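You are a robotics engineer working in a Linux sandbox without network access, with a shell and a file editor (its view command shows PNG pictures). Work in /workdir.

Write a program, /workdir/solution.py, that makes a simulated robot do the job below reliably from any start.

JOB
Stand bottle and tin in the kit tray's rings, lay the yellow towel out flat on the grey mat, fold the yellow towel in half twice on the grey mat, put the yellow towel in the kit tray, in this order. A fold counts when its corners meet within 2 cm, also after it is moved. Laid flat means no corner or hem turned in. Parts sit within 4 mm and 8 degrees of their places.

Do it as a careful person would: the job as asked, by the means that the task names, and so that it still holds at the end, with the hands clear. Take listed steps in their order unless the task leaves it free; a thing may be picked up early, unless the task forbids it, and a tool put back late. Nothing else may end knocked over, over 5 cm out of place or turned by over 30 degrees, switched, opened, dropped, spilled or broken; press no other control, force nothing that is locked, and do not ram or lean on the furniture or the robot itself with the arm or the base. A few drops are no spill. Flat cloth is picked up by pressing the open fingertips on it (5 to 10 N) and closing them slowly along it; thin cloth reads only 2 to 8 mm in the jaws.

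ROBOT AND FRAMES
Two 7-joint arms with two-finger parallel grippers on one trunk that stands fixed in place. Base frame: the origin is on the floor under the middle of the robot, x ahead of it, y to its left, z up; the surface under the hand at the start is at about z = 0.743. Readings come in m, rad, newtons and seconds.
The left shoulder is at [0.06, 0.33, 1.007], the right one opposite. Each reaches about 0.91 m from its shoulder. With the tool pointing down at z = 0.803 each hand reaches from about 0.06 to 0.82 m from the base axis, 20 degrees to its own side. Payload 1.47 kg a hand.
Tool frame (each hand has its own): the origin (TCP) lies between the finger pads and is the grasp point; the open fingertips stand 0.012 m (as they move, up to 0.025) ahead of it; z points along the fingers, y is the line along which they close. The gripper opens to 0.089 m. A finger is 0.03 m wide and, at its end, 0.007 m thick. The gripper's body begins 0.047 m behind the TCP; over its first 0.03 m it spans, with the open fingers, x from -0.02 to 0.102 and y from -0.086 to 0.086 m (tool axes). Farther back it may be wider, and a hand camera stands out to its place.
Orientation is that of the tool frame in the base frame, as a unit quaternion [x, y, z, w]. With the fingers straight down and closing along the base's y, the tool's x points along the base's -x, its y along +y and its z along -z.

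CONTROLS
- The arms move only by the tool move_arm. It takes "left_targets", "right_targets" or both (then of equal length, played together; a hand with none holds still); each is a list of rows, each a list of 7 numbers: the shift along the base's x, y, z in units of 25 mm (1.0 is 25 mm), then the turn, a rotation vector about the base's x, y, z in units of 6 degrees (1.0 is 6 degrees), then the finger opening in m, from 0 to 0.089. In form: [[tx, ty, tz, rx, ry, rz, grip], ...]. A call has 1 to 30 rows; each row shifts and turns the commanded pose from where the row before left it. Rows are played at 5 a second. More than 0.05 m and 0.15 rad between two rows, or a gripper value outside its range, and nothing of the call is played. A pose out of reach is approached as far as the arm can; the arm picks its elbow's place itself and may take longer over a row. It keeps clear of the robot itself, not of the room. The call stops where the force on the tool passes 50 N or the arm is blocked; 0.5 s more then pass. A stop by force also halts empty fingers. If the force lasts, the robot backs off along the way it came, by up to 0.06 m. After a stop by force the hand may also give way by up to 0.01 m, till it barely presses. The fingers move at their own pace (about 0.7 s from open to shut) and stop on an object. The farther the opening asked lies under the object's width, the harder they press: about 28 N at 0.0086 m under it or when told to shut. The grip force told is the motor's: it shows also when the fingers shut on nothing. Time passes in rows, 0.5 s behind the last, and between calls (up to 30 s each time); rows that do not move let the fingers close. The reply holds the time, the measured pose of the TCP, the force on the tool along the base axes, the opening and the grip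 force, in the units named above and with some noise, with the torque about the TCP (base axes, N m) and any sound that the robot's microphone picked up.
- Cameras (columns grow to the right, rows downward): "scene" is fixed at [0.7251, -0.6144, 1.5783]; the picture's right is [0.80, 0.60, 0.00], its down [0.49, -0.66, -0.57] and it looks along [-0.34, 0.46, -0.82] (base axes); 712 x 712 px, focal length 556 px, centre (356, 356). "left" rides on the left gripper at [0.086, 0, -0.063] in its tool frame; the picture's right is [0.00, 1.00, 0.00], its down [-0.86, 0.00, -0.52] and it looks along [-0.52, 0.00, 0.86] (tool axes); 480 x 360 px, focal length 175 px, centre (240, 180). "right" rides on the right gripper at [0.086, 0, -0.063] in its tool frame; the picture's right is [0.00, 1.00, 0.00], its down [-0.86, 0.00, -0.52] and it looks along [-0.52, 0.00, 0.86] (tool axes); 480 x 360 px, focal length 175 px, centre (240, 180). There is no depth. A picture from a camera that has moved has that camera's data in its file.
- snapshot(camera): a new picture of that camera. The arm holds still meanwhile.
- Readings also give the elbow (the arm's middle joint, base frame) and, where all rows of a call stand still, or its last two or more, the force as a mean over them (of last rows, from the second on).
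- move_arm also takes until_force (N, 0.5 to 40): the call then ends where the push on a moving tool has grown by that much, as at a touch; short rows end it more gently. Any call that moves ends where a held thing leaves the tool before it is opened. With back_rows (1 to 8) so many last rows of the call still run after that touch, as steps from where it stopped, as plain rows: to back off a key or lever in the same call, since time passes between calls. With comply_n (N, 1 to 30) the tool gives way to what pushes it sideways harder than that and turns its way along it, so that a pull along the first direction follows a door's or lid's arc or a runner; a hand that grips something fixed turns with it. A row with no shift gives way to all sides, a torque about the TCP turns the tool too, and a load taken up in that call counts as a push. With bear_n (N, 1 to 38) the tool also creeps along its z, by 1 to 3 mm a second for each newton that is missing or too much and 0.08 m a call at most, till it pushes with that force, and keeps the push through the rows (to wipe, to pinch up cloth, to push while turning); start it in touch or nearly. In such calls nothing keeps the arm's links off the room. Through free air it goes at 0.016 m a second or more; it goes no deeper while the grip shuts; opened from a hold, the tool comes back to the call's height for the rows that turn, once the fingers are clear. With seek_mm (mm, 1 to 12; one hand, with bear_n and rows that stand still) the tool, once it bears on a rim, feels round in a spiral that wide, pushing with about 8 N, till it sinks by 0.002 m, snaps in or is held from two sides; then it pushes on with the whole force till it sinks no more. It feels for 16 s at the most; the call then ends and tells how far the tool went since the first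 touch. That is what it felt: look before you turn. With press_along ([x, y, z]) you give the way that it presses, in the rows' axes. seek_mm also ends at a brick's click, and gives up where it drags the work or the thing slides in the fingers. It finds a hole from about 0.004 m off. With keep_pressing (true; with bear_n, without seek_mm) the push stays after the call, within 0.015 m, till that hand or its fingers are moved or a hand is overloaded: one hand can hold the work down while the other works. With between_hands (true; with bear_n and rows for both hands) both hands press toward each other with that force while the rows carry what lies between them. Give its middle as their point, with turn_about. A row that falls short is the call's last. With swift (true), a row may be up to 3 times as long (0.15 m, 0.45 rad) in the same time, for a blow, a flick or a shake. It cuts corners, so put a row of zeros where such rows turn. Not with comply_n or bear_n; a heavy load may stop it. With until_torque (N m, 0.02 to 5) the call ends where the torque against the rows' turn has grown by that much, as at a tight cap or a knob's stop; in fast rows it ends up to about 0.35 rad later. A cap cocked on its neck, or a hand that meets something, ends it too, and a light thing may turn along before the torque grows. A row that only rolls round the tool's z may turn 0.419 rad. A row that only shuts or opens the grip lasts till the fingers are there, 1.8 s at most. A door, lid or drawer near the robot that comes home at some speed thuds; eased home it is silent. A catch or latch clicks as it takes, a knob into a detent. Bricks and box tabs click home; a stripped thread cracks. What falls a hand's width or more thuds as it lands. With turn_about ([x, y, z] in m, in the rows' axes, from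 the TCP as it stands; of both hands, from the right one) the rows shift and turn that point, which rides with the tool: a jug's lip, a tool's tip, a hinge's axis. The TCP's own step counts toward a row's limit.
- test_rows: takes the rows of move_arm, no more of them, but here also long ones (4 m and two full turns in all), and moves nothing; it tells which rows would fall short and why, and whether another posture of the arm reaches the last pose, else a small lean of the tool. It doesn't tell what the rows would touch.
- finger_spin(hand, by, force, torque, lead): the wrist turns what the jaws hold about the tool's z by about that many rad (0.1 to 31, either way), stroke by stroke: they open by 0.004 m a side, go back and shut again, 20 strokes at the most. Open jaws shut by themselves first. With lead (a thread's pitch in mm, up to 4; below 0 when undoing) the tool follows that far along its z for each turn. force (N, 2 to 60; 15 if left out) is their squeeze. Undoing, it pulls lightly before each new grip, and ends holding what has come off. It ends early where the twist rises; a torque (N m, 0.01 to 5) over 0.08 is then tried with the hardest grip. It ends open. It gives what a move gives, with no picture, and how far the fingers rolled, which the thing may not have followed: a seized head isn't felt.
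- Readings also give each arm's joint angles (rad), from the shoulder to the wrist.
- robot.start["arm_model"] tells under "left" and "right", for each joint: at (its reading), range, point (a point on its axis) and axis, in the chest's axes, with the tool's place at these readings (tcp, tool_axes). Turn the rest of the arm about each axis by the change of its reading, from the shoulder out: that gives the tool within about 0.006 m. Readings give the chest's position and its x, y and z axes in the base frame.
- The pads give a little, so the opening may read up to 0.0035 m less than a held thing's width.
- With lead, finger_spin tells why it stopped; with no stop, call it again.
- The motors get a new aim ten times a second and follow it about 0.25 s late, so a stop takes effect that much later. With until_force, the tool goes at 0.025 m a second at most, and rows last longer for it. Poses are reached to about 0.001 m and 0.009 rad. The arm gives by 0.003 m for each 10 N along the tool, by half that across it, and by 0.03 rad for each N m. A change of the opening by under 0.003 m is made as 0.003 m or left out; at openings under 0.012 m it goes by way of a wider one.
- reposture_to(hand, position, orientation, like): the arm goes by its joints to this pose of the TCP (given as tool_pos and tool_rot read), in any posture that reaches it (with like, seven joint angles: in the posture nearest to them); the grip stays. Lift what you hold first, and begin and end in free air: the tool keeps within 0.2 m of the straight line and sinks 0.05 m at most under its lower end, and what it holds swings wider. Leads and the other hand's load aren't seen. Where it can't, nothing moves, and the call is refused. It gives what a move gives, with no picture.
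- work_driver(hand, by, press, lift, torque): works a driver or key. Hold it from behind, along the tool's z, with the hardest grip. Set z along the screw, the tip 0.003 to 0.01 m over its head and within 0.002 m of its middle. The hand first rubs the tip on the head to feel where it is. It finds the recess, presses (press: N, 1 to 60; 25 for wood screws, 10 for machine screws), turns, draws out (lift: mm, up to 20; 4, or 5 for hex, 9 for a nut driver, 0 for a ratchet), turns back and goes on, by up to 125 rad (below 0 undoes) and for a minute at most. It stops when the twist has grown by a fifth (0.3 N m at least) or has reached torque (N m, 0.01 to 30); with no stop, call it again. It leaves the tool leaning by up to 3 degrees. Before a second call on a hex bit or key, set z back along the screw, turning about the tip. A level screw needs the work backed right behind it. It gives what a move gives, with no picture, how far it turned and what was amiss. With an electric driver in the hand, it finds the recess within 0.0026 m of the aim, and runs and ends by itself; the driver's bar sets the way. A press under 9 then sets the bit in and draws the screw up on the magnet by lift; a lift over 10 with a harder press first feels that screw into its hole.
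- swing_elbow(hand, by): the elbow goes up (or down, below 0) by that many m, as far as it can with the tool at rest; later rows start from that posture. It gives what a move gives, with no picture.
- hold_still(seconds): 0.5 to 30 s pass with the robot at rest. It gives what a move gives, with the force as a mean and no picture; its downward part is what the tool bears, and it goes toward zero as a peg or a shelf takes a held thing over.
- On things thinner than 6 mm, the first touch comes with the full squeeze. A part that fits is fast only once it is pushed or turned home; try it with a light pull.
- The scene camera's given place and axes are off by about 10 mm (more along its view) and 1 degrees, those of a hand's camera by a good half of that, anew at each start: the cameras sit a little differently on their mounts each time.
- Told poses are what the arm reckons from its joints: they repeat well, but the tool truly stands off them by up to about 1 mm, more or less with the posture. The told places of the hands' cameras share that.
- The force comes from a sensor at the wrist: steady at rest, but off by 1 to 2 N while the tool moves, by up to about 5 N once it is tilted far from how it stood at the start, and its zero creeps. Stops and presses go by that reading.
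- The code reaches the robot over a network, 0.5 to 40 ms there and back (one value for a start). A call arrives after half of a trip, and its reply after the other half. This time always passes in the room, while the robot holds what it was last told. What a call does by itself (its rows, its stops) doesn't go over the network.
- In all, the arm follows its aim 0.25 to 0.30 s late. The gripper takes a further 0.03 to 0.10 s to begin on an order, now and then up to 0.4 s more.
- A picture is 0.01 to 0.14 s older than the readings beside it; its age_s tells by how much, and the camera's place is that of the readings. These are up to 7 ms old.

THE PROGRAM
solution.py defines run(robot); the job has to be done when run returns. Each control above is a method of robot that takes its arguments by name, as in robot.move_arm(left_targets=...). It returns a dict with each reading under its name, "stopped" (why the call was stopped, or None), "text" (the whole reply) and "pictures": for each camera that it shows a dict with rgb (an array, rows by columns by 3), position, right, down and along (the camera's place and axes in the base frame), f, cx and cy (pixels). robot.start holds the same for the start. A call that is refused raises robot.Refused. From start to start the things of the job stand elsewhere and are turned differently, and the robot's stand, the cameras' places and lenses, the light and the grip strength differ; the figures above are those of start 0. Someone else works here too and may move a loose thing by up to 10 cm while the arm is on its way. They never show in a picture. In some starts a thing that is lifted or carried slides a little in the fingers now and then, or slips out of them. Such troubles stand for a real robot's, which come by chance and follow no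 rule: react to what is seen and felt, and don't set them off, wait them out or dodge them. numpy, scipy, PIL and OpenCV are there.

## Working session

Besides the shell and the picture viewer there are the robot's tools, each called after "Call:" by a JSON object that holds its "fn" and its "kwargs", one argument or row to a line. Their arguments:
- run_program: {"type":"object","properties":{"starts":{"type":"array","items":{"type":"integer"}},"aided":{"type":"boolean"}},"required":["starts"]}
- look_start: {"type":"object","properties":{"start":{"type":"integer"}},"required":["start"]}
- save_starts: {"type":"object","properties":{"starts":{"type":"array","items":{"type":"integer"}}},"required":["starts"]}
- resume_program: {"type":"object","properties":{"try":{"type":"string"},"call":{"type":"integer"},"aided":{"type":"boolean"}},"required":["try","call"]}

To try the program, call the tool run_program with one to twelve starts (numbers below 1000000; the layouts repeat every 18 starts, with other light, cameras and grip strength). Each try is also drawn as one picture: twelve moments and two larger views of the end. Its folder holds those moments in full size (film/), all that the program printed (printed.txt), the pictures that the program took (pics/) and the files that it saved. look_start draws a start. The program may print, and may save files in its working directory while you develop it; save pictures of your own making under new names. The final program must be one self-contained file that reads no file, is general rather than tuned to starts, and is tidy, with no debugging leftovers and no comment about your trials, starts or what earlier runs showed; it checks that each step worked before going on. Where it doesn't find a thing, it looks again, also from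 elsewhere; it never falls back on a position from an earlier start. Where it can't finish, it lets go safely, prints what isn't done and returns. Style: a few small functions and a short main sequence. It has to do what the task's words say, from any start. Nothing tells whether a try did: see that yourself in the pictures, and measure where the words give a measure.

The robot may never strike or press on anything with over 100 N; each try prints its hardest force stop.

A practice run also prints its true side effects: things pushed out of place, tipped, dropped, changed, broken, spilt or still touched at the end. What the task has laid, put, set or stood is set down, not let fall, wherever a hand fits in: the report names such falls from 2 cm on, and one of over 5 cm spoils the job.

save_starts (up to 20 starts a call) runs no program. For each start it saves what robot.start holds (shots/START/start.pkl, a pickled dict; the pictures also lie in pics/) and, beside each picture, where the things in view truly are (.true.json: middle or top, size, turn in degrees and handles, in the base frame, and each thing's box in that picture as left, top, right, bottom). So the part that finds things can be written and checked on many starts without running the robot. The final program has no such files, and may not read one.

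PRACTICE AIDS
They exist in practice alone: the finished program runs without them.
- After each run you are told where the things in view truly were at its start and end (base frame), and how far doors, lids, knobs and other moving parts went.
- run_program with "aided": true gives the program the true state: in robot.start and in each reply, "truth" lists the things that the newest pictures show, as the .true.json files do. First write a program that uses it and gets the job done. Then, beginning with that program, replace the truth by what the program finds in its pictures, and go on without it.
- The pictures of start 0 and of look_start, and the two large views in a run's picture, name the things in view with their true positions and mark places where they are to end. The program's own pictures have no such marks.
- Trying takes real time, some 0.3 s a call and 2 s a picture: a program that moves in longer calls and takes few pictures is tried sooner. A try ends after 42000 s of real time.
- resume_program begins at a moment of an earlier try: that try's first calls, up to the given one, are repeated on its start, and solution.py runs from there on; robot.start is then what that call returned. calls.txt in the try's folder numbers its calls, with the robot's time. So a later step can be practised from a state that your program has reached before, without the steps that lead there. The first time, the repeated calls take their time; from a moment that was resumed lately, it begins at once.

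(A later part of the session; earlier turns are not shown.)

```bash
cd /workdir; cat src/a_rig.py src/b_see.py
```

```text
"""Packs a polishing kit: bottle and tin go into the tray's rings, then the towel is spread,
folded twice on the mat and laid in the tray. Lengths are in m, angles in degrees."""
import re
from collections import namedtuple

import cv2
import numpy as np
from scipy import ndimage
from scipy.optimize import least_squares
from scipy.spatial import KDTree
from scipy.spatial.transform import Rotation
from scipy.stats import siegelslopes

HANDS = ("left", "right")
SIDE, OTHER = {"left": 1, "right": -1}, {"left": "right", "right": "left"}
SHOULDER = {"left": np.array([0.06, 0.33, 1.007]), "right": np.array([0.06, -0.33, 1.007])}
DOWN = Rotation.from_quat([0, 1, 0, 0])
OPEN, TIP = 0.089, 0.0245           # widest opening; fingertips ahead of the TCP when nearly shut
TABLE_Z, MAT_Z, MAT_SIZE = 0.740, 0.743, 0.36
TABLE_EDGE = -0.195                 # the table's near edge, from the mat's middle
TRAY_Z, WALL_Z, TRAY_SIZE = 0.744, 0.775, 0.225
CLEAR_Z = 0.790                     # a height at which things pass over the tray and its rings


class Trouble(Exception):
    """A step that could not be completed."""


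# ---------------------------------------------------------------- moving

def turned(yaw, pitch=0.0, roll=0.0):
    """Tool orientation. At yaw 0 the camera is on the robot's side of the fingers;
    a pitch below 0 swings the fingertips toward the camera's side."""
    return Rotation.from_euler("ZYX", [yaw, -pitch, roll], degrees=True) * DOWN


def pose(at=None, yaw=None, pitch=None, roll=None, grip=None):
    """A waypoint [x, y, z, yaw, pitch, roll, grip]; what is left out stays as it was."""
    return np.array([*([None] * 3 if at is None else at), yaw, pitch, roll, grip], float)


def heading(angle):
    return np.array([np.cos(np.radians(angle)), np.sin(np.radians(angle))])


def bearing(vector):
    return np.degrees(np.arctan2(vector[1], vector[0]))


def unit(vector):
    return np.asarray(vector) / np.linalg.norm(vector)


def nearest_turn(angle, to, period=360):
    return to + (angle - to + period / 2) % period - period / 2


def reaches(hand, point, rot):
    """Whether the wrist is within the arm's reach when the fingertips are at that point."""
    x, y, z = point - rot.apply([0, 0, 0.2715]) - SHOULDER[hand]
    return np.hypot(np.hypot(x, y) - 0.076, z) < 0.63


class Rig:
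    """The two arms and their cameras."""

    def __init__(self, robot):
        self.robot, self.now = robot, robot.start
        self.grip = {h: OPEN for h in HANDS}
        self.camera = {h: Camera(robot.start["pictures"][h], self.pos(h), self.rot(h)) for h in HANDS}

    def pos(self, hand):
        return np.array(self.now[hand + "_tool_pos"], float)

    def rot(self, hand):
        return Rotation.from_quat(self.now[hand + "_tool_rot"])

    def gap(self, hand):
        return self.now[hand + "_finger_gap"]

    def force(self, hand):
        return np.array(self.now[hand + "_wrist_force"], float)

    def state(self, hand):
        yaw, pitch, roll = (self.rot(hand) * DOWN.inv()).as_euler("ZYX", degrees=True)
        return pose(self.pos(hand), yaw, -pitch, roll, self.grip[hand])

    def rows(self, ways, step, turn):
        """Cuts each hand's waypoints into the rows of move_arm; also gives the pose after each row."""
        last = {h: self.state(h) for h in ways}
        rows, poses = {h: [] for h in ways}, {h: [] for h in ways}
        for points in zip(*ways.values()):
            goal = {h: np.where(np.isnan(p), last[h], p) for h, p in zip(ways, points)}
            for h in ways:
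                goal[h][3] = nearest_turn(goal[h][3], last[h][3])
            count = max(max(np.linalg.norm((goal[h] - last[h])[:3]) / step,
                            np.linalg.norm((goal[h] - last[h])[3:6]) / turn, 1) for h in ways)
            for h in ways:
                line = np.linspace(last[h], goal[h], int(np.ceil(count)) + 1)
                line[:, 6] = goal[h][6]
                for a, b in zip(line, line[1:]):
                    spin = (turned(*b[3:6]) * turned(*a[3:6]).inv()).as_rotvec(degrees=True)
                    rows[h].append(np.r_[(b - a)[:3] / 0.025, spin / 6, b[6]].tolist())
                    poses[h].append(b)
            last = goal
        return rows, poses

    def move(self, ways, step=0.04, turn=7.5, **options):
        """Moves the hands together through their waypoints; True if they arrive.
        Cloth that only settles in shut jaws is reported as lost, so that such a report does not end the move."""
        rows, poses = self.rows(ways, step, turn)
        goal = {h: poses[h][-1] for h in ways}
        for _ in range(6):
            self.now = self.robot.move_arm(**{h + "_targets": rows[h][:30] for h in ways}, **options)
            note(self)
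            stopped = self.now["stopped"] or ""
            row = re.search(r"row (\d+)", stopped)
            done = min(int(row[1]) if row else 30, *map(len, rows.values()))
            self.grip.update({h: poses[h][done - 1][6] for h in ways})
            if stopped and not ("left the tool" in stopped and max(self.grip[h] for h in ways) < 0.03):
                return False
            rows, poses = self.rows({h: poses[h][done:] for h in ways}, step * 1.2, turn * 1.1)
            if not any(rows.values()):
                break
        return all(np.linalg.norm(self.pos(h) - goal[h][:3]) < 0.012 for h in ways)

    def go(self, hand, *points, **options):
        return self.move({hand: points}, **options)

    def fly(self, hand, goal):
        """Goes through free air by the joints, into the plain elbow-up posture."""
        goal = np.where(np.isnan(goal), self.state(hand), goal)
        side, out = SIDE[hand], bearing(goal[:3] - SHOULDER[hand])
        goal[3] = nearest_turn(goal[3], out + 180 * side)
        like = np.radians([-side * out, 0, 0, 120, 0, 60, side * (goal[3] - out) - 180])
        try:
            self.now = self.robot.reposture_to(hand=hand, position=goal[:3].tolist(), like=like.tolist(),
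                                               orientation=turned(*goal[3:6]).as_quat().tolist())
        except self.robot.Refused as e:
            log("refused", hand, goal.round(2), e)
            pass
        return self.go(hand, goal)

    def fly_both(self, goals):
        """The hand that is over the middle of the table goes first, so that it is out of the other's way."""
        for hand in sorted(goals, key=lambda h: SIDE[h] * self.pos(h)[1]):
            self.fly(hand, goals[hand])

    def look(self, hand):
        return View(self.robot.snapshot(camera=hand)["pictures"][hand], self.camera[hand])

    def eye_pose(self, hand, eye, yaw, pitch):
        """The waypoint that brings the hand's camera to a place."""
        return pose(np.asarray(eye) - turned(yaw, pitch).apply(self.camera[hand].mount), yaw, pitch, 0, OPEN)

    def look_from(self, hand, eye, pitch=-12.0):
        self.fly(hand, self.eye_pose(hand, eye, 180 * SIDE[hand], pitch))
        return self.look(hand)

    def rise(self, hand, z=0.96):
        if self.pos(hand)[2] < z - 0.01:
            self.go(hand, pose([None, None, z]))

    def park(self, hand):
        aside = [0.45, 0.5 * SIDE[hand], 1.05]
        if np.linalg.norm(self.pos(hand) - aside) > 0.01:
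            self.rise(hand)
            self.fly(hand, pose(aside, 180 * SIDE[hand], 0, 0, OPEN))


# ---------------------------------------------------------------- seeing

class Camera:
    """A hand's camera: its place on the tool, the error of its told pose, and what the open fingers hide."""

    def __init__(self, picture, tcp, rot):
        self.mount = rot.inv().apply(picture["position"] - tcp)
        self.error, self.tint = np.zeros(6), np.ones(3, np.float32)
        self.clear = np.ones(np.shape(picture["rgb"])[:2], np.uint8)
        self.view, self.finger_ends = View(picture, self), tcp + rot.apply([[0.0125, y, 0.012] for y in (-0.0504, 0.0504)])
        finger = np.array([[x, y, z] for x in (-0.02, 0.02) for y, z in
                           ((0.036, 0.02), (0.060, 0.02), (0.072, -0.03), (0.03, -0.06), (0.09, -0.06))])
        body = np.array([[x, y, z] for x in (-0.02, 0.036) for y in (-0.09, 0.09) for z in (-0.047, -0.08)])
        for part in (finger, finger * [1, -1, 1], body):
            pixels = self.view.pixels(tcp + rot.apply(part)).clip(-5000, 5000)
            cv2.fillConvexPoly(self.clear, cv2.convexHull(pixels.astype(np.int32)), 0)


class View:
    """One picture. The told camera pose is corrected by a shift and a turn in the camera's axes."""

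    def __init__(self, picture, camera):
        self.picture, self.camera = picture, camera
        self.told = np.array([picture[k] for k in ("right", "down", "along")], float).T
        self.f, self.centre = picture["f"], np.array([picture["cx"], picture["cy"]]) - 0.5

    @property
    def rgb(self):
        return np.asarray(self.picture["rgb"], np.float32) / self.camera.tint

    @property
    def eye(self):
        return self.picture["position"] + self.told @ self.camera.error[:3]

    @property
    def axes(self):
        return self.told @ Rotation.from_rotvec(self.camera.error[3:]).as_matrix()

    def pixels(self, points):
        local = (np.asarray(points) - self.eye) @ self.axes
        return local[..., :2] / np.maximum(local[..., 2:], 1e-6) * self.f + self.centre

    def rays(self, pixels):
        flat = (np.asarray(pixels, float) - self.centre) / self.f
        return np.concatenate([flat, np.ones_like(flat[..., :1])], -1) @ self.axes.T

    def ground(self, pixels, z):
        """Where the rays of these pixels meet the level z."""
        rays = self.rays(pixels)
        return (self.eye + rays * (z - self.eye[2]) / rays[..., 2:])[..., :2]

    def colours(self, xy, z):
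        """The colours seen at a 2-d array of places on the level z; NaN where they are out of sight."""
        pixels = self.pixels(at_height(xy, z)).clip(-9, 9999).astype(np.float32)
        image = np.where(self.camera.clear[..., None] > 0, self.rgb, np.float32("nan"))
        return cv2.remap(image, pixels, None, cv2.INTER_LINEAR, borderValue=(np.nan,) * 3)


class Plan:
    """A square grid on the table, in which pictures are redrawn as seen from straight above."""

    def __init__(self, centre, size, cell):
        self.cell, self.origin = cell, np.asarray(centre) - size / 2
        self.xy = self.origin + np.moveaxis(np.indices((int(size / cell),) * 2), 0, -1) * cell

    def parts(self, mask):
        """The places of each connected part of a mask, the largest first."""
        labels, count = ndimage.label(mask)
        order = np.argsort(-np.bincount(labels.ravel(), minlength=count + 1)[1:])
        return [self.xy[labels == 1 + i] for i in order[:8]]


def at_height(xy, z):
    xy = np.asarray(xy, float)
    return np.concatenate([xy, np.zeros_like(xy[..., :1]) + z], -1)


def across(vector):
    return np.stack([-vector[..., 1], vector[..., 0]], -1)


def table_colour(colours):
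    """The colour of the table, which is the brightest large grey surface."""
    seen = colours[np.isfinite(colours[..., 0])]
    grey = seen[seen.min(1) > 0.65 * seen.max(1)]
    level = grey.sum(1)
    low, high = np.percentile(level, [80, 95])
    return grey[(level >= low) & (level <= high)].mean(0)


def darkness(colours):
    return -colours.mean(-1)


def redness(colours):
    r, g, b = np.moveaxis(colours, -1, 0)
    return r - g - 2 * np.maximum(g - b, 0)


def blueness(colours):
    return 1.6 * (colours[..., 2] - colours[..., 1])


def yellowness(colours):
    return colours[..., :2].min(-1) - colours[..., 2]


def has(tone, colours):
    return tone(colours) > 0.11 * (colours.sum(-1) + 60)


def edges(view, places, outward, z, reach, tone):
    """How far outside each place on an outline the tone falls off; NaN where there is no clear edge."""
    offsets = np.linspace(-1, 1, 41) * (reach + 0.003)
    colours = view.colours(places[:, None] + offsets[:, None] * outward[:, None], z)
    fall = -np.gradient(ndimage.gaussian_filter1d(tone(colours), 1.0, axis=1), axis=1)
    fall = np.nan_to_num(fall * np.isfinite(fall).all(1, keepdims=True))
    peak = fall.max(1)
    weight = np.maximum(fall - 0.5 * peak[:, None], 0) * (abs(offsets - offsets[fall.argmax(1), None]) < 0.006)
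    clear = peak > 0.4 * np.percentile(peak, 90)
    if tone is not yellowness:
        clear &= ~has(yellowness, colours).any(1)
    return np.where(clear, weight @ offsets / (weight.sum(1) + 1e-9), np.nan)


def find_mat(views):
    """The mat's rough middle and turn, as [x, y, angle]; takes the cameras' colour cast from the table."""
    plan = Plan([0.55, 0.0], 1.2, 0.004)
    mask = np.zeros(plan.xy.shape[:2], bool)
    for view in views:
        colours = view.colours(plan.xy, MAT_Z)
        table = table_colour(colours)
        view.camera.tint *= table / table.mean()
        r, g, b = np.moveaxis(colours / table, -1, 0)
        mask |= ndimage.binary_opening((g > 0.25) & (g < 0.7) & (b > 1.15 * r) & (b < 1.7 * r), iterations=3)
    for part in plan.parts(mask):
        centre, size, angle = cv2.minAreaRect(part.astype(np.float32))
        if np.abs(np.array(size) - MAT_SIZE).max() < 0.05:
            return np.array([*centre, nearest_turn(angle, 0, 90)])
    return None


def find_finger_ends(camera, views):
    """The pixels at the ends of the two open fingers, which are dark in all of the camera's pictures."""
    light, ends = np.max([view.rgb.mean(-1) for view in views if view.camera is camera], 0), []
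    for left, top in camera.view.pixels(camera.finger_ends).astype(int) - 40:
        window = light[top:top + 90, left:left + 80]
        dark = window < (np.percentile(window[-10:], 10) + np.median(window[:10])) / 2
        parts = ndimage.label(ndimage.binary_opening(dark))[0]
        rows, columns = np.nonzero(parts == np.bincount(parts[-1], minlength=2)[1:].argmax() + 1)
        ends.append([left + columns[rows < rows[3] + 5].mean(), top + rows[3] - 0.5])
    return np.array(ends)


def calibrate(views, mat):
    """Fits the mat's place and the cameras' errors to the mat's edges and the fingers' ends; gives the mat's place."""
    cameras = list(dict.fromkeys(view.camera for view in views))
    ends = [find_finger_ends(camera, views) for camera in cameras]
    likely = np.tile([0.006] * 3 + [0.01] * 3, len(cameras))

    def misfit(guess, seen):
        for camera, error in zip(cameras, guess[3:].reshape(-1, 6)):
            camera.error = error
        gaps = [(view.ground(pixels, MAT_Z) - guess[:2]) @ heading(guess[2] + side) - MAT_SIZE / 2
                for view, side, pixels in seen]
        misses = [camera.view.pixels(camera.finger_ends) - pixels for camera, pixels in zip(cameras, ends)]
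        return np.concatenate([*gaps, 0.0003 * np.repeat(misses, 60), 0.0005 * guess[3:] / likely]) * 1000

    guess = np.concatenate([mat, *[camera.error for camera in cameras]])
    for reach in (0.025, 0.010, 0.004):
        seen = []
        for side in (0, 90, 180, 270):
            out = heading(guess[2] + side)
            places = guess[:2] + MAT_SIZE * (out / 2 + np.linspace(-0.45, 0.45, 25)[:, None] * across(out))
            for view in views:
                if (view.eye[:2] - guess[:2]) @ out < MAT_SIZE / 2:
                    found = places + edges(view, places, out[None], MAT_Z, reach, darkness)[:, None] * out
                    seen.append((view, side, view.pixels(at_height(found[np.isfinite(found[:, 0])], MAT_Z))))
        guess = least_squares(misfit, guess, args=(seen,), loss="cauchy", f_scale=reach * 150,
                              x_scale=np.r_[0.01, 0.01, 1, likely]).x
    if np.median(np.abs(misfit(guess, seen))) > 1.0:
        raise Trouble("the mat's edges do not agree between the pictures")
    return guess[:3]


def find_tray(view):
    """The tray's middle and turn, as [x, y, angle]; or None."""
    plan = Plan(view.eye[:2], 0.7, 0.002)
    colours = view.colours(plan.xy, WALL_Z)
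    shade = colours / table_colour(colours)
    dark = (shade.mean(-1) < 0.5) & (shade[..., 2] - shade[..., 0] < 0.07)
    dark = ndimage.binary_fill_holes(ndimage.binary_opening(dark, iterations=2))
    for body in plan.parts(cv2.morphologyEx(np.uint8(dark), cv2.MORPH_OPEN, np.ones((45, 45)))):
        centre, size, angle = cv2.minAreaRect(body.astype(np.float32))
        if np.abs(np.array(size) - TRAY_SIZE).max() < 0.02:
            return np.array([*centre, nearest_turn(angle, 0, 90)])
    return None


def find_ring(view, thing, place):
    """Fits a thing's ring to the dark edges near a place. Gives its middle, or None."""
    spokes = heading(np.arange(0, 360, 6)).T
    shape = np.concatenate([at_height(thing.ring_radius * spokes, z) for z in (TABLE_Z, thing.rim)])
    level = shape[:, 2].mean()
    for reach in (0.012, 0.005, 0.002):
        cast = view.ground(view.pixels(shape + [*place, 0]), level)
        offsets = edges(view, cast[np.argmax(spokes @ cast.T, 1)], spokes, level, reach, darkness) * 1000
        found = np.isfinite(offsets)
        if found.sum() < 20:
            return None
        fit = least_squares(lambda shift: spokes[found] @ shift - offsets[found], np.zeros(2),
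                            loss="cauchy", f_scale=reach * 200)
        place = place + fit.x / 1000
    log("ring", place, np.mean(np.abs(fit.fun) < 1.0) * found.mean())
    return place if np.sum(np.abs(fit.fun) < 1.0) > 0.3 * len(spokes) else None


def patches(view, table, thing, level):
    """The middles of the patches of a thing's colour on the table, the largest first, if they lie at that level."""
    plan = Plan(view.eye[:2], 0.8, 0.001)
    mask = ndimage.binary_closing(has(thing.tone, view.colours(plan.xy, level)), iterations=2)
    boxes = [cv2.minAreaRect(np.float32(part)) for part in plan.parts(mask) if len(part) > thing.patch]
    return [np.array(centre) for centre, size, _ in boxes if max(size) < 2.2 * thing.width
            and table.local(view.ground(view.pixels([*centre, level]), TABLE_Z))[0] > TABLE_EDGE]


def find_thing(view, table, thing):
    """Where a thing is, or None; exact if it stands straight under the camera."""
    return next(iter(patches(view, table, thing, MAT_Z + thing.top)), None)


def bottle_lying(view, table, place):
    """From above, a lying bottle shows both its red ends. Gives the place to hold it and the way to its cap, or None."""
    level = MAT_Z + BOTTLE.width * 0.6
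    ends = patches(view, table, BOTTLE, level)[:2]
    if len(ends) < 2 or not 0.05 < np.linalg.norm(ends[0] - ends[1]) < 0.11:
        return None
    label = blueness(view.colours(np.linspace(*ends, 20)[None], level + 0.015))[0]
    foot, shoulder = ends if np.nanmean(label[10:]) > np.nanmean(label[:10]) else ends[::-1]
    return shoulder - 0.018 * unit(shoulder - foot), unit(shoulder - foot)


def tin_lying(view, table, place):
    """From above, a lying tin is oblong, with a seam near its lid and letters near its foot. Gives the place to hold
    it and the way to its lid, or None. A round one without letters is upside down; any way turns it onto its side."""
    plan = Plan(place, 0.09, 0.001)
    blue = has(blueness, view.colours(plan.xy, MAT_Z + TIN.top))
    body = ndimage.binary_fill_holes(blue)
    _, size, angle = cv2.minAreaRect(np.float32(plan.xy[ndimage.binary_opening(body, iterations=3)]))
    if min(size) > 0.0495:
        return None if np.sum(body & ~blue) > 90 else (place, heading(-90))
    way = heading(angle + 90 * (size[1] < size[0]))
    side = view.colours(place + Plan([0, 0], 0.0371, 0.001).xy @ [way, across(way)], MAT_Z + 0.052)
    shade, letters = np.median(side.sum(-1), 1), np.sum(~has(blueness, side), 1)
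    seam = ndimage.grey_closing(shade, 7) - shade
    log("  seam", seam[6:12].max(), seam[26:32].max(), letters[6:19].sum(), letters[19:32].sum())
    lid = way if seam[26:32].max() + letters[6:19].sum() > seam[6:12].max() + letters[19:32].sum() else -way
    return place + 0.008 * lid, lid


# hold, top (its widest rim as seen from above): heights over its foot. patch: the least area of its colour, in mm2.
# spot: where it waits on the mat. ring: its ring's place from the tray's middle. rim: the height of that ring's top.
Thing = namedtuple("Thing", "name width hold top tone patch lying spot ring ring_radius rim")
BOTTLE = Thing("bottle", 0.044, 0.074, 0.092, redness, 150, bottle_lying, (-0.08, -0.03), (0.1455, -0.045), 0.026, 0.779)
TIN = Thing("tin", 0.055, 0.030, 0.039, blueness, 900, tin_lying, (0.09, 0.03), (0.1455, 0.055), 0.0325, 0.756)
```

```bash
cd /workdir; cat src/e_towel.py
```

```text
# ---------------------------------------------------------------- holding the towel

def leaning(yaw, lean):
    """The yaw, pitch and roll that swing the fingertips by the lean along the base's x and y."""
    return yaw, *np.dot(lean, heading([yaw, yaw + 90]))


def tips(hand, xy, z, yaw, grip=None, lean=(0, 0), way=None):
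    """The waypoint that puts the fingertips at a place. Where the arm is too short for it, the hand leans
    further, along the given way or else away from its shoulder."""
    out = np.asarray(xy) - SHOULDER[hand][:2]
    way = unit(out) if way is None else way * np.sign(way @ out)
    for more in range(0, 50, 2):
        angles = leaning(yaw, lean + more * way)
        if reaches(hand, [*xy, z], turned(*angles)):
            break
    return pose(np.array([*xy, z]) - turned(*angles).apply([0, 0, TIP]), *angles, grip)


def shifted(rig, hand, xy=(0, 0), z=0.0, grip=None):
    return pose(rig.pos(hand) + [*xy, z], grip=grip)


def has_cloth(rig, hands, layers=1):
    return all(rig.gap(h) > 0.0022 * layers - 0.0012 for h in hands)


def bearing_down(rig, ways, push, **options):
    return rig.move(ways, bear_n=push, press_along=[0, 0, -1], **options)


def touch_down(rig, spots, grip):
    """Presses both fingertips of each hand on the cloth. spots: hand -> (place, yaw)."""
    def at(z):
        return {h: [tips(h, xy, z, yaw, grip, way=heading(yaw))] for h, (xy, yaw) in spots.items()}

    if not rig.move(at(0.785), step=0.03):
        return False
    rig.move(at(0.747), until_force=6)
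    bearing_down(rig, {h: [pose()] * 4 for h in spots}, 7)
    return True


def shutting(opening):
    return [pose(grip=g) for g in (*np.linspace(opening, 0.013, 4)[1:], 0, 0)]


def pinch(rig, spots, opening=0.04):
    """Presses the open fingertips on the cloth and shuts them slowly; True if all the hands hold it."""
    for width in (opening, opening + 0.012):
        if not touch_down(rig, spots, width):
            return False
        bearing_down(rig, {h: shutting(width) for h in spots}, 7)
        log("pinch", [(h, rig.gap(h)) for h in spots])
        spots = {h: spot for h, spot in spots.items() if not has_cloth(rig, [h])}
        if not spots:
            return True
        rig.move({h: [shifted(rig, h, z=0.04)] for h in spots})
    return False


def withdraw(rig, *hands):
    """Opens the jaws a little and lifts the hands off the cloth."""
    rig.move({h: [pose(grip=0.03), shifted(rig, h, z=0.12)] for h in hands}, step=0.02)


class Hold:
    """Both hands holding the cloth, on a line that runs from the right hand to the left one."""

    def __init__(self, rig, splay=0):
        left, right = ((rig.pos(h) + rig.rot(h).apply([0, 0, TIP]))[:2] for h in HANDS)
        self.rig, self.splay = rig, splay
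        self.middle, self.height, self.width = (left + right) / 2, MAT_Z, np.linalg.norm(left - right)
        self.line = nearest_turn(bearing(left - right), 90)
        self.yaws = {h: 180 * round((rig.state(h)[3] - self.line) / 180) for h in HANDS}

    def carry(self, path, line=None, step=0.03):
        """Takes the middle of the line through places and heights."""
        self.line = self.line if line is None else line
        way, ways = heading(self.line + 90) if self.splay else None, {h: [] for h in HANDS}
        for self.middle, self.height in path:
            for h in HANDS:
                out = SIDE[h] * heading(self.line)
                ways[h].append(tips(h, self.middle + out * self.width / 2, self.height, self.yaws[h] + self.line,
                                    lean=-self.splay * out, way=way))
        self.rig.move(ways, step=step)

    def pull_taut(self):
        def tension():
            return (self.rig.force("right") - self.rig.force("left"))[:2] @ heading(self.line) / 2

        slack = tension()
        while self.width < 0.36 and tension() < slack + 1.0 and has_cloth(self.rig, HANDS):
            self.width += 0.006
            self.carry([(self.middle, self.height)])
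        log("taut", self.width, tension() - slack)
        self.width -= 0.004

    def drape(self, end, way, line, run, layers):
        """Lifts the cloth till it hangs doubled, and draws it out on the mat with the fold leading.
        True if the hands held that many layers to the end."""
        path = ((run, 0.17), (run - 0.02, 0.125), (run - 0.10, 0.06), (run - 0.15, 0.028), (0.02, 0.02), (0, 0.01))
        path = [(end - way * back, MAT_Z + height) for back, height in path]
        self.carry([(self.middle, 0.83), (self.middle, path[0][1])])
        self.carry(path[:1], line)
        log("gaps", self.rig.gap("left"), self.rig.gap("right"))
        self.carry(path[1:], step=0.025)
        return has_cloth(self.rig, HANDS, layers)


# ---------------------------------------------------------------- laying the towel flat

def choose_corners(line, corners, crumpled):
    """The two neighbouring corners that are most surely true ones and can be reached, as hand -> (corner, its two hems),
    and whether they will lead away from the robot (1) or toward it (-1). The hem on the crumpled side is shunned."""
    choices = []
    for a in corners:
        for b in corners:
            hem, span = (b.run - a.run) % (len(line) * 0.001), np.linalg.norm(a.xy - b.xy)
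            for first, second in (HANDS, HANDS[::-1]):
                choice = {first: (a.xy, *a.arms), second: (b.xy, *b.arms[::-1])}
                askew = abs(nearest_turn(bearing(choice["left"][0] - choice["right"][0]), 90) - 90)
                far = max(distance(h, choice[h][0]) for h in HANDS)
                if span > 0.1 and hem < len(line) * 0.0005 and askew < 110 and far < 0.74:
                    forward = 1 if first == "right" else -1
                    doubt = a.doubt + b.doubt + abs(hem - 0.28) / 0.04 + askew / 90 + 4 * (forward == crumpled) - forward / 4
                    choices.append((doubt, choice, forward))
    return min(choices, key=lambda choice: choice[0], default=(0, None, 0))[1:]


def corner_again(rig, hand, corner, hem, side):
    """Looks anew at a corner that may have been moved; gives it with its two hems."""
    view = rig.look(hand)
    line, _ = outline_in(view, corner, MAT_Z)
    near = [] if line is None else [c for c in corners_of(view, line, MAT_Z) if np.linalg.norm(c.xy - corner) < 0.09]
    if not near:
        return corner, hem, side
    best = min(near, key=lambda c: c.doubt + np.linalg.norm(c.xy - corner) / 0.02)
    log("again", best.xy - corner, best.doubt)
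    return best.xy, *best.arms[::1 if hem @ across(side) < 0 else -1]


def take_corners(rig, table, choice):
    """Pinches one corner, draws it away to make room, and pinches the other. Gives the hold, or None."""
    chord = nearest_turn(bearing(choice["left"][0] - choice["right"][0]), 90)
    first, second = HANDS if chord < 90 else HANDS[::-1]
    yaw, apart = chord + 180 * (first == "left"), SIDE[first] * heading(chord)

    def spot(corner, hem, side):
        place = corner + 0.014 * hem + 0.033 * side
        place += table.axes[:, 0] * max(0, TABLE_EDGE + 0.015 - table.local(place)[0])
        return place, yaw + np.clip(nearest_turn(bearing(across(side)) - chord, 0, 180), -40, 40)

    (place, turn), (other, _) = spot(*choice[first]), spot(*choice[second])
    room = max(0, 0.225 - np.linalg.norm(place - other))
    waiting = np.maximum(other - (room + 0.04) * apart, [0.22, -1])
    rig.fly_both({first: tips(first, place, 0.88, turn, OPEN), second: tips(second, waiting, 0.88, yaw, OPEN)})
    if not pinch(rig, {first: (place, turn)}, 0.042):
        return None
    place = place + room * apart
    rig.go(first, tips(first, place, 0.775, yaw), step=0.02)
    rig.go(second, tips(second, choice[second][0] - 0.01 * apart, 0.86, yaw))
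    other, turn = spot(*corner_again(rig, second, *choice[second]))
    room = 0.21 - np.linalg.norm(place - other)
    if room > 0:
        rig.go(first, tips(first, place + room * apart, 0.775, yaw), step=0.02)
    return Hold(rig) if pinch(rig, {second: (other, turn)}, 0.042) else None


def shake_out(rig, table, choice, forward):
    """Takes the towel by two corners, lets it hang and draws it out over the mat; True if it was taken.
    The held hem ends tucked under."""
    hold = take_corners(rig, table, choice)
    if hold:
        path = ((-0.17, 0.294), (-0.15, 0.252), (0.03, 0.072), (0.105, 0.052), (0.145, 0.024), (0.17, 0.01))
        hold.carry([(hold.middle, 0.86), (hold.middle, 1.03)])
        hold.carry([(table.at(-0.08 * forward, 0), 1.04)], table.turn + 90)
        hold.pull_taut()
        hold.carry([(table.at(ahead * forward, 0), MAT_Z + height) for ahead, height in path], step=0.025)
    withdraw(rig, *HANDS)
    return hold is not None


def pull_out(rig, table, line):
    """Takes the towel with one hand, clear of the tray's walls and the table's edge, and lays it on the mat anew."""
    grid = Plan(line.mean(0), 0.4, 0.01).xy.reshape(-1, 2)
    inside = [cv2.pointPolygonTest(np.float32(line), tuple(xy), True) for xy in grid]
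    walls = abs(np.abs(grid - table.tray[:2]).max(1) - TRAY_SIZE / 2)
    place = grid[np.argmax(np.min([inside, walls, table.local(grid)[:, 0] - TABLE_EDGE], 0))]
    hand = "left" if table.local(place)[1] > 0.05 else "right"
    yaw = 90 * SIDE[hand]
    rig.park(OTHER[hand])
    rig.fly(hand, tips(hand, place, 0.9, yaw, OPEN))
    if pinch(rig, {hand: (place, yaw)}):
        path = ((place, 1.0), (table.at(-0.12, 0), 1.0), (table.at(-0.1, 0), 0.9), (table.at(0.1, 0), 0.765))
        rig.go(hand, *[tips(hand, xy, z, yaw) for xy, z in path], step=0.03)
    withdraw(rig, hand)


def rub(rig, strokes, way, grip=0.013):
    """Presses the fingertips on the cloth and draws it along. strokes: hand -> (start, end)."""
    angles = {h: tips(h, max(ends, key=lambda xy: distance(h, xy)), 0.83,
                      nearest_turn(bearing(way) + 90, 180 + 90 * SIDE[h], 180))[3:6] for h, ends in strokes.items()}

    def at(z):
        return {h: pose(np.array([*start, z]) - turned(*angles[h]).apply([0, 0, TIP]), *angles[h], grip)
                for h, (start, _) in strokes.items()}

    rig.fly_both(at(0.83))
    rig.move({h: [p] for h, p in at(0.765).items()}, step=0.03)
    rig.move({h: [p] for h, p in at(0.745).items()}, until_force=5)
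    bearing_down(rig, {h: [pose()] * 4 for h in strokes}, 6)
    bearing_down(rig, {h: [shifted(rig, h, end - start)] for h, (start, end) in strokes.items()}, 6, step=0.01)
    rig.move({h: [shifted(rig, h, z=0.12)] for h in strokes}, step=0.03)


def unroll_hem(rig, table, sheet, forward):
    """Draws the towel along by the corners of its far (1) or near (-1) hem, which unrolls the other hem.
    A hand that would have to lean presses further back, since leaning fingers dig in."""
    left, right = sheet.corners[[2, 1] if forward > 0 else [3, 0]]
    way, along, strokes = forward * table.axes[:, 0], unit(left - right), {}
    hem = ((left + right) / 2 - table.middle) @ way
    hem = np.clip(hem + 2.2 * (TOWEL - sheet.size[0]), TOWEL / 2, 0.172)
    half = min(np.linalg.norm(left - right) + 0.02, TOWEL) / 2
    for hand, corner in zip(HANDS, (left, right)):
        end = table.at(forward * hem, SIDE[hand] * (half - 0.024))
        back = way * max(0.018, 1.1 * (distance(hand, end) - 0.73))
        strokes[hand] = corner - SIDE[hand] * 0.024 * along - back, end - back
    rub(rig, strokes, way)


def unroll_corner(rig, sheet, k):
    """Draws the towel away from a corner whose tip is turned under, pressing just inside that tip."""
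    way = unit(sheet.middle - sheet.corners[k])
    starts = sheet.corners[k] + (sheet.blunt[k] + OPT["inset"]) * way, sheet.corners[k - 2] - 0.04 * way
    rub(rig, {h: (start, start + OPT["drag"] * way) for h, start in zip(HANDS[::1 if k > 1 else -1], starts)}, way, 0)


def lies_flat(table, sheet):
    log("flat?", sheet.sides, sheet.flaw, table.local(sheet.middle), bearing(sheet.far - sheet.near))
    return sheet.sides.min() > TOWEL - 0.009 and sheet.flaw < 0.008 and np.abs(table.local(sheet.corners)).max() < 0.182


def spread(rig, table, near, crumpled):
    """Shakes the towel out and strokes it till it lies flat on the mat; gives its sides."""
    shaken, misses = False, 0
    for _ in range(16):
        view, line = see_towel(rig, table, near)
        mark(rig, "seen")
        sheet, near = Sheet(line), table.middle
        if lies_flat(table, sheet):
            return sheet
        if shaken and sheet.size[0] > 0.235 and sheet.size[1] > 0.26 and sheet.flaw < 0.03:
            log("STROKE")
            unroll_hem(rig, table, sheet, -crumpled)
            shaken = False
            continue
        choice, forward = choose_corners(line, corners_of(view, line, MAT_Z), crumpled)
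        if choice is None or misses == 2 or table.local(line)[:, 1].min() < -0.23:
            log("PULL")
            pull_out(rig, table, line)
            shaken, misses, crumpled = False, 0, 0
        else:
            log("SHAKE", [choice[h][0] for h in HANDS], forward)
            shaken, crumpled = shake_out(rig, table, choice, forward), forward
            misses = 0 if shaken else misses + 1
    raise Trouble("the towel does not lie flat")


# ---------------------------------------------------------------- folding and packing the towel

def fold_across(rig, table, sheet):
    """Lifts the flat towel by both ends of its middle line, so that it hangs doubled, and lays it down beside the tray."""
    line = bearing(sheet.left - sheet.right)
    spots = {h: (end - SIDE[h] * 0.014 * heading(line), line + 180 * (h == "left"))
             for h, end in zip(HANDS, (sheet.left, sheet.right))}
    fold = np.clip(max(table.tray[0] + TOWEL / 4, 0.47) - table.middle[0], 0, 0.12)
    rig.fly_both({h: tips(h, xy, 0.88, yaw, 0.04) for h, (xy, yaw) in spots.items()})
    held = pinch(rig, spots) and Hold(rig).drape(table.at(fold, 0), table.axes[:, 0], table.turn + 90, 0.18, 1)
    withdraw(rig, *HANDS)
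    return held


def hem_at(view, place, inward):
    """Where the towel's edge is, near a place."""
    places = place + np.linspace(-0.01, 0.01, 5)[:, None] * across(inward)
    offsets = edges(view, places, -inward[None], MAT_Z + 0.002, 0.01, yellowness)
    return place - inward * np.median(np.nan_to_num(offsets))


def fold_along(rig, table, sheet):
    """Lifts the doubled towel by its middle line. A pinch takes only the layer that it touches, so the left hand
    first pushes the upper hem back a little and then tips its fingers' corners onto the lower one."""
    way, opening = across(unit(sheet.right - sheet.left)), 0.034

    def corner_at(hand, xy, z, lean):
        inward, (back, up) = SIDE[hand] * way, 0.0125 * heading(lean)
        return tips(hand, xy + back * inward, z + up, bearing(way) + 180 * (hand == "right"), opening, lean * inward, across(way))

    def touch(hand, xy, lean):
        rig.go(hand, corner_at(hand, xy, 0.76, lean), step=0.02)
        rig.go(hand, corner_at(hand, xy, 0.74, lean), until_force=3, step=0.004)

    rig.fly_both({"left": corner_at("left", sheet.near - 0.01 * way, 0.80, 0),
                  "right": corner_at("right", sheet.far + 0.03 * way, 0.84, 10)})
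    hem = hem_at(rig.look("left"), sheet.near, way)
    corner = hem - OPT["out"] * way
    touch("left", corner, 0)
    for _ in range(3):
        short = (hem - corner) @ way + 0.0045
        log("short", short)
        if short < 0.001:
            break
        bearing_down(rig, {"left": [pose(), shifted(rig, "left", short * way)]}, 4, step=0.004)
        corner = (rig.pos("left") + rig.rot("left").apply([0.0125, 0, TIP]))[:2]
        hem = hem_at(rig.look("left"), corner, way)
    bearing_down(rig, {"left": [corner_at("left", corner, rig.pos("left")[2] - TIP - 0.001, 20)]}, 4, step=0.015, turn=4)
    rig.go("right", corner_at("right", sheet.far + 0.005 * way, 0.79, 10))
    touch("right", hem_at(rig.look("right"), sheet.far, -way), 10)
    bearing_down(rig, {h: [pose()] * 3 + shutting(opening) for h in HANDS}, 7)
    log("pinch", rig.gap("left"), rig.gap("right"))
    rig.look("left"); rig.look("right")  #D
    end = table.at(table.local(sheet.middle)[0], -0.10)
    held = has_cloth(rig, HANDS, 2) and Hold(rig, 10).drape(end, -table.axes[:, 1], table.turn + 180, 0.24, 2)
    withdraw(rig, *HANDS)
    return held


def drag_to_tray(rig, table, sheet):
    """Nips the second fold and draws the towel over the tray's wall, so that it never hangs free.
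    The finger on the towel stays where it is while the other one closes in."""
    locate_tray(rig, table)
    way, bite, opening = unit(sheet.left - sheet.right), 0.016, 0.025
    yaw, lean = bearing(way) + 90, 6 * way
    rig.fly("right", tips("right", sheet.right, 0.82, yaw, opening, lean))
    inner = hem_at(rig.look("right"), sheet.right, way) + bite * way
    rig.go("right", tips("right", inner - way * opening / 2, 0.77, yaw, lean=lean), step=0.02)
    rig.go("right", tips("right", inner - way * opening / 2, 0.742, yaw, lean=lean), until_force=2, step=0.004)
    rig.go("right", *[shifted(rig, "right", way * (opening - p[6]) / 2, 0, p[6]) for p in shutting(opening)])
    log("nip", rig.gap("right"), rig.pos("right"))
    rig.look("right")  #D
    held = has_cloth(rig, ["right"], 2)
    if held:
        end, along = table.in_tray(0, bite - TOWEL / 4), heading(table.tray[2] + 90)
        path = ((inner - 0.01 * way, 0.77), (inner - 0.05 * way, 0.795), (end + 0.17 * along, 0.795),
                (end + 0.05 * along, 0.79), (end + 0.02 * along, 0.765), (end, 0.753))
        rig.go("right", *[tips("right", xy, z, table.tray[2] + 180) for xy, z in path], step=0.02)
    withdraw(rig, "right")
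    return held


def is_neat(sheet, halves):
    """Whether the outline is that of the towel halved so often each way, with no layer standing out."""
    log("neat?", sheet.sides, sheet.flaw)
    return np.abs(sheet.size - TOWEL / np.array(halves)).max() < 0.011 and sheet.flaw < 0.011


def pack_towel(rig, table):
    """Spreads, folds and packs the towel; after a step that went wrong, it is spread out again."""
    near, crumpled = table.at(-0.05, 0.3), 0
    for _ in range(6):
        sheet = spread(rig, table, near, crumpled)
        for step, halves in ((fold_across, (2, 1)), (fold_along, (2, 2)), (drag_to_tray, (2, 2))):
            log("=====", step.__name__)
            held = step(rig, table, sheet)
            near = table.tray[:2] if step is drag_to_tray else table.at(-0.04, -0.01)
            sheet = Sheet(see_towel(rig, table, near, MAT_Z + 0.004, 0.3)[1])
            mark(rig, "RESULT")
            if not (is_neat(sheet, halves) and held):
                break
        else:
            if np.abs(sheet.corners - table.tray[:2]).max() < TRAY_SIZE / 2:
                return
        near, crumpled = sheet.middle, 1
    raise Trouble("the towel is not folded neatly in the tray")


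def set_down(rig):
    """Lowers what the hands still hold till it bears, and lets go."""
    hands = [h for h in HANDS if rig.grip[h] < rig.gap(h) - 0.001]
    if hands:
        rig.move({h: [pose([None, None, 0.77])] for h in hands}, until_force=4)
        rig.move({h: [pose(grip=OPEN), pose()] for h in hands})


def run(robot):
    rig = Rig(robot)
    dev_start(robot)  #D
    steps = {"bottle and tin are not both in their rings": stand_in_rings,
             "the towel is not spread, folded and packed": pack_towel}
    try:
        table = survey(rig)
        dev_prepare(rig, table)  #D
        for undone, step in list(steps.items()):
            step(rig, table)
            del steps[undone]
    except (Trouble, robot.Refused) as trouble:
        log("TROUBLE", trouble)
        print(f"Stopped, as {trouble}:", "; ".join(steps))
        set_down(rig)
    for hand in HANDS:
        rig.park(hand)
```

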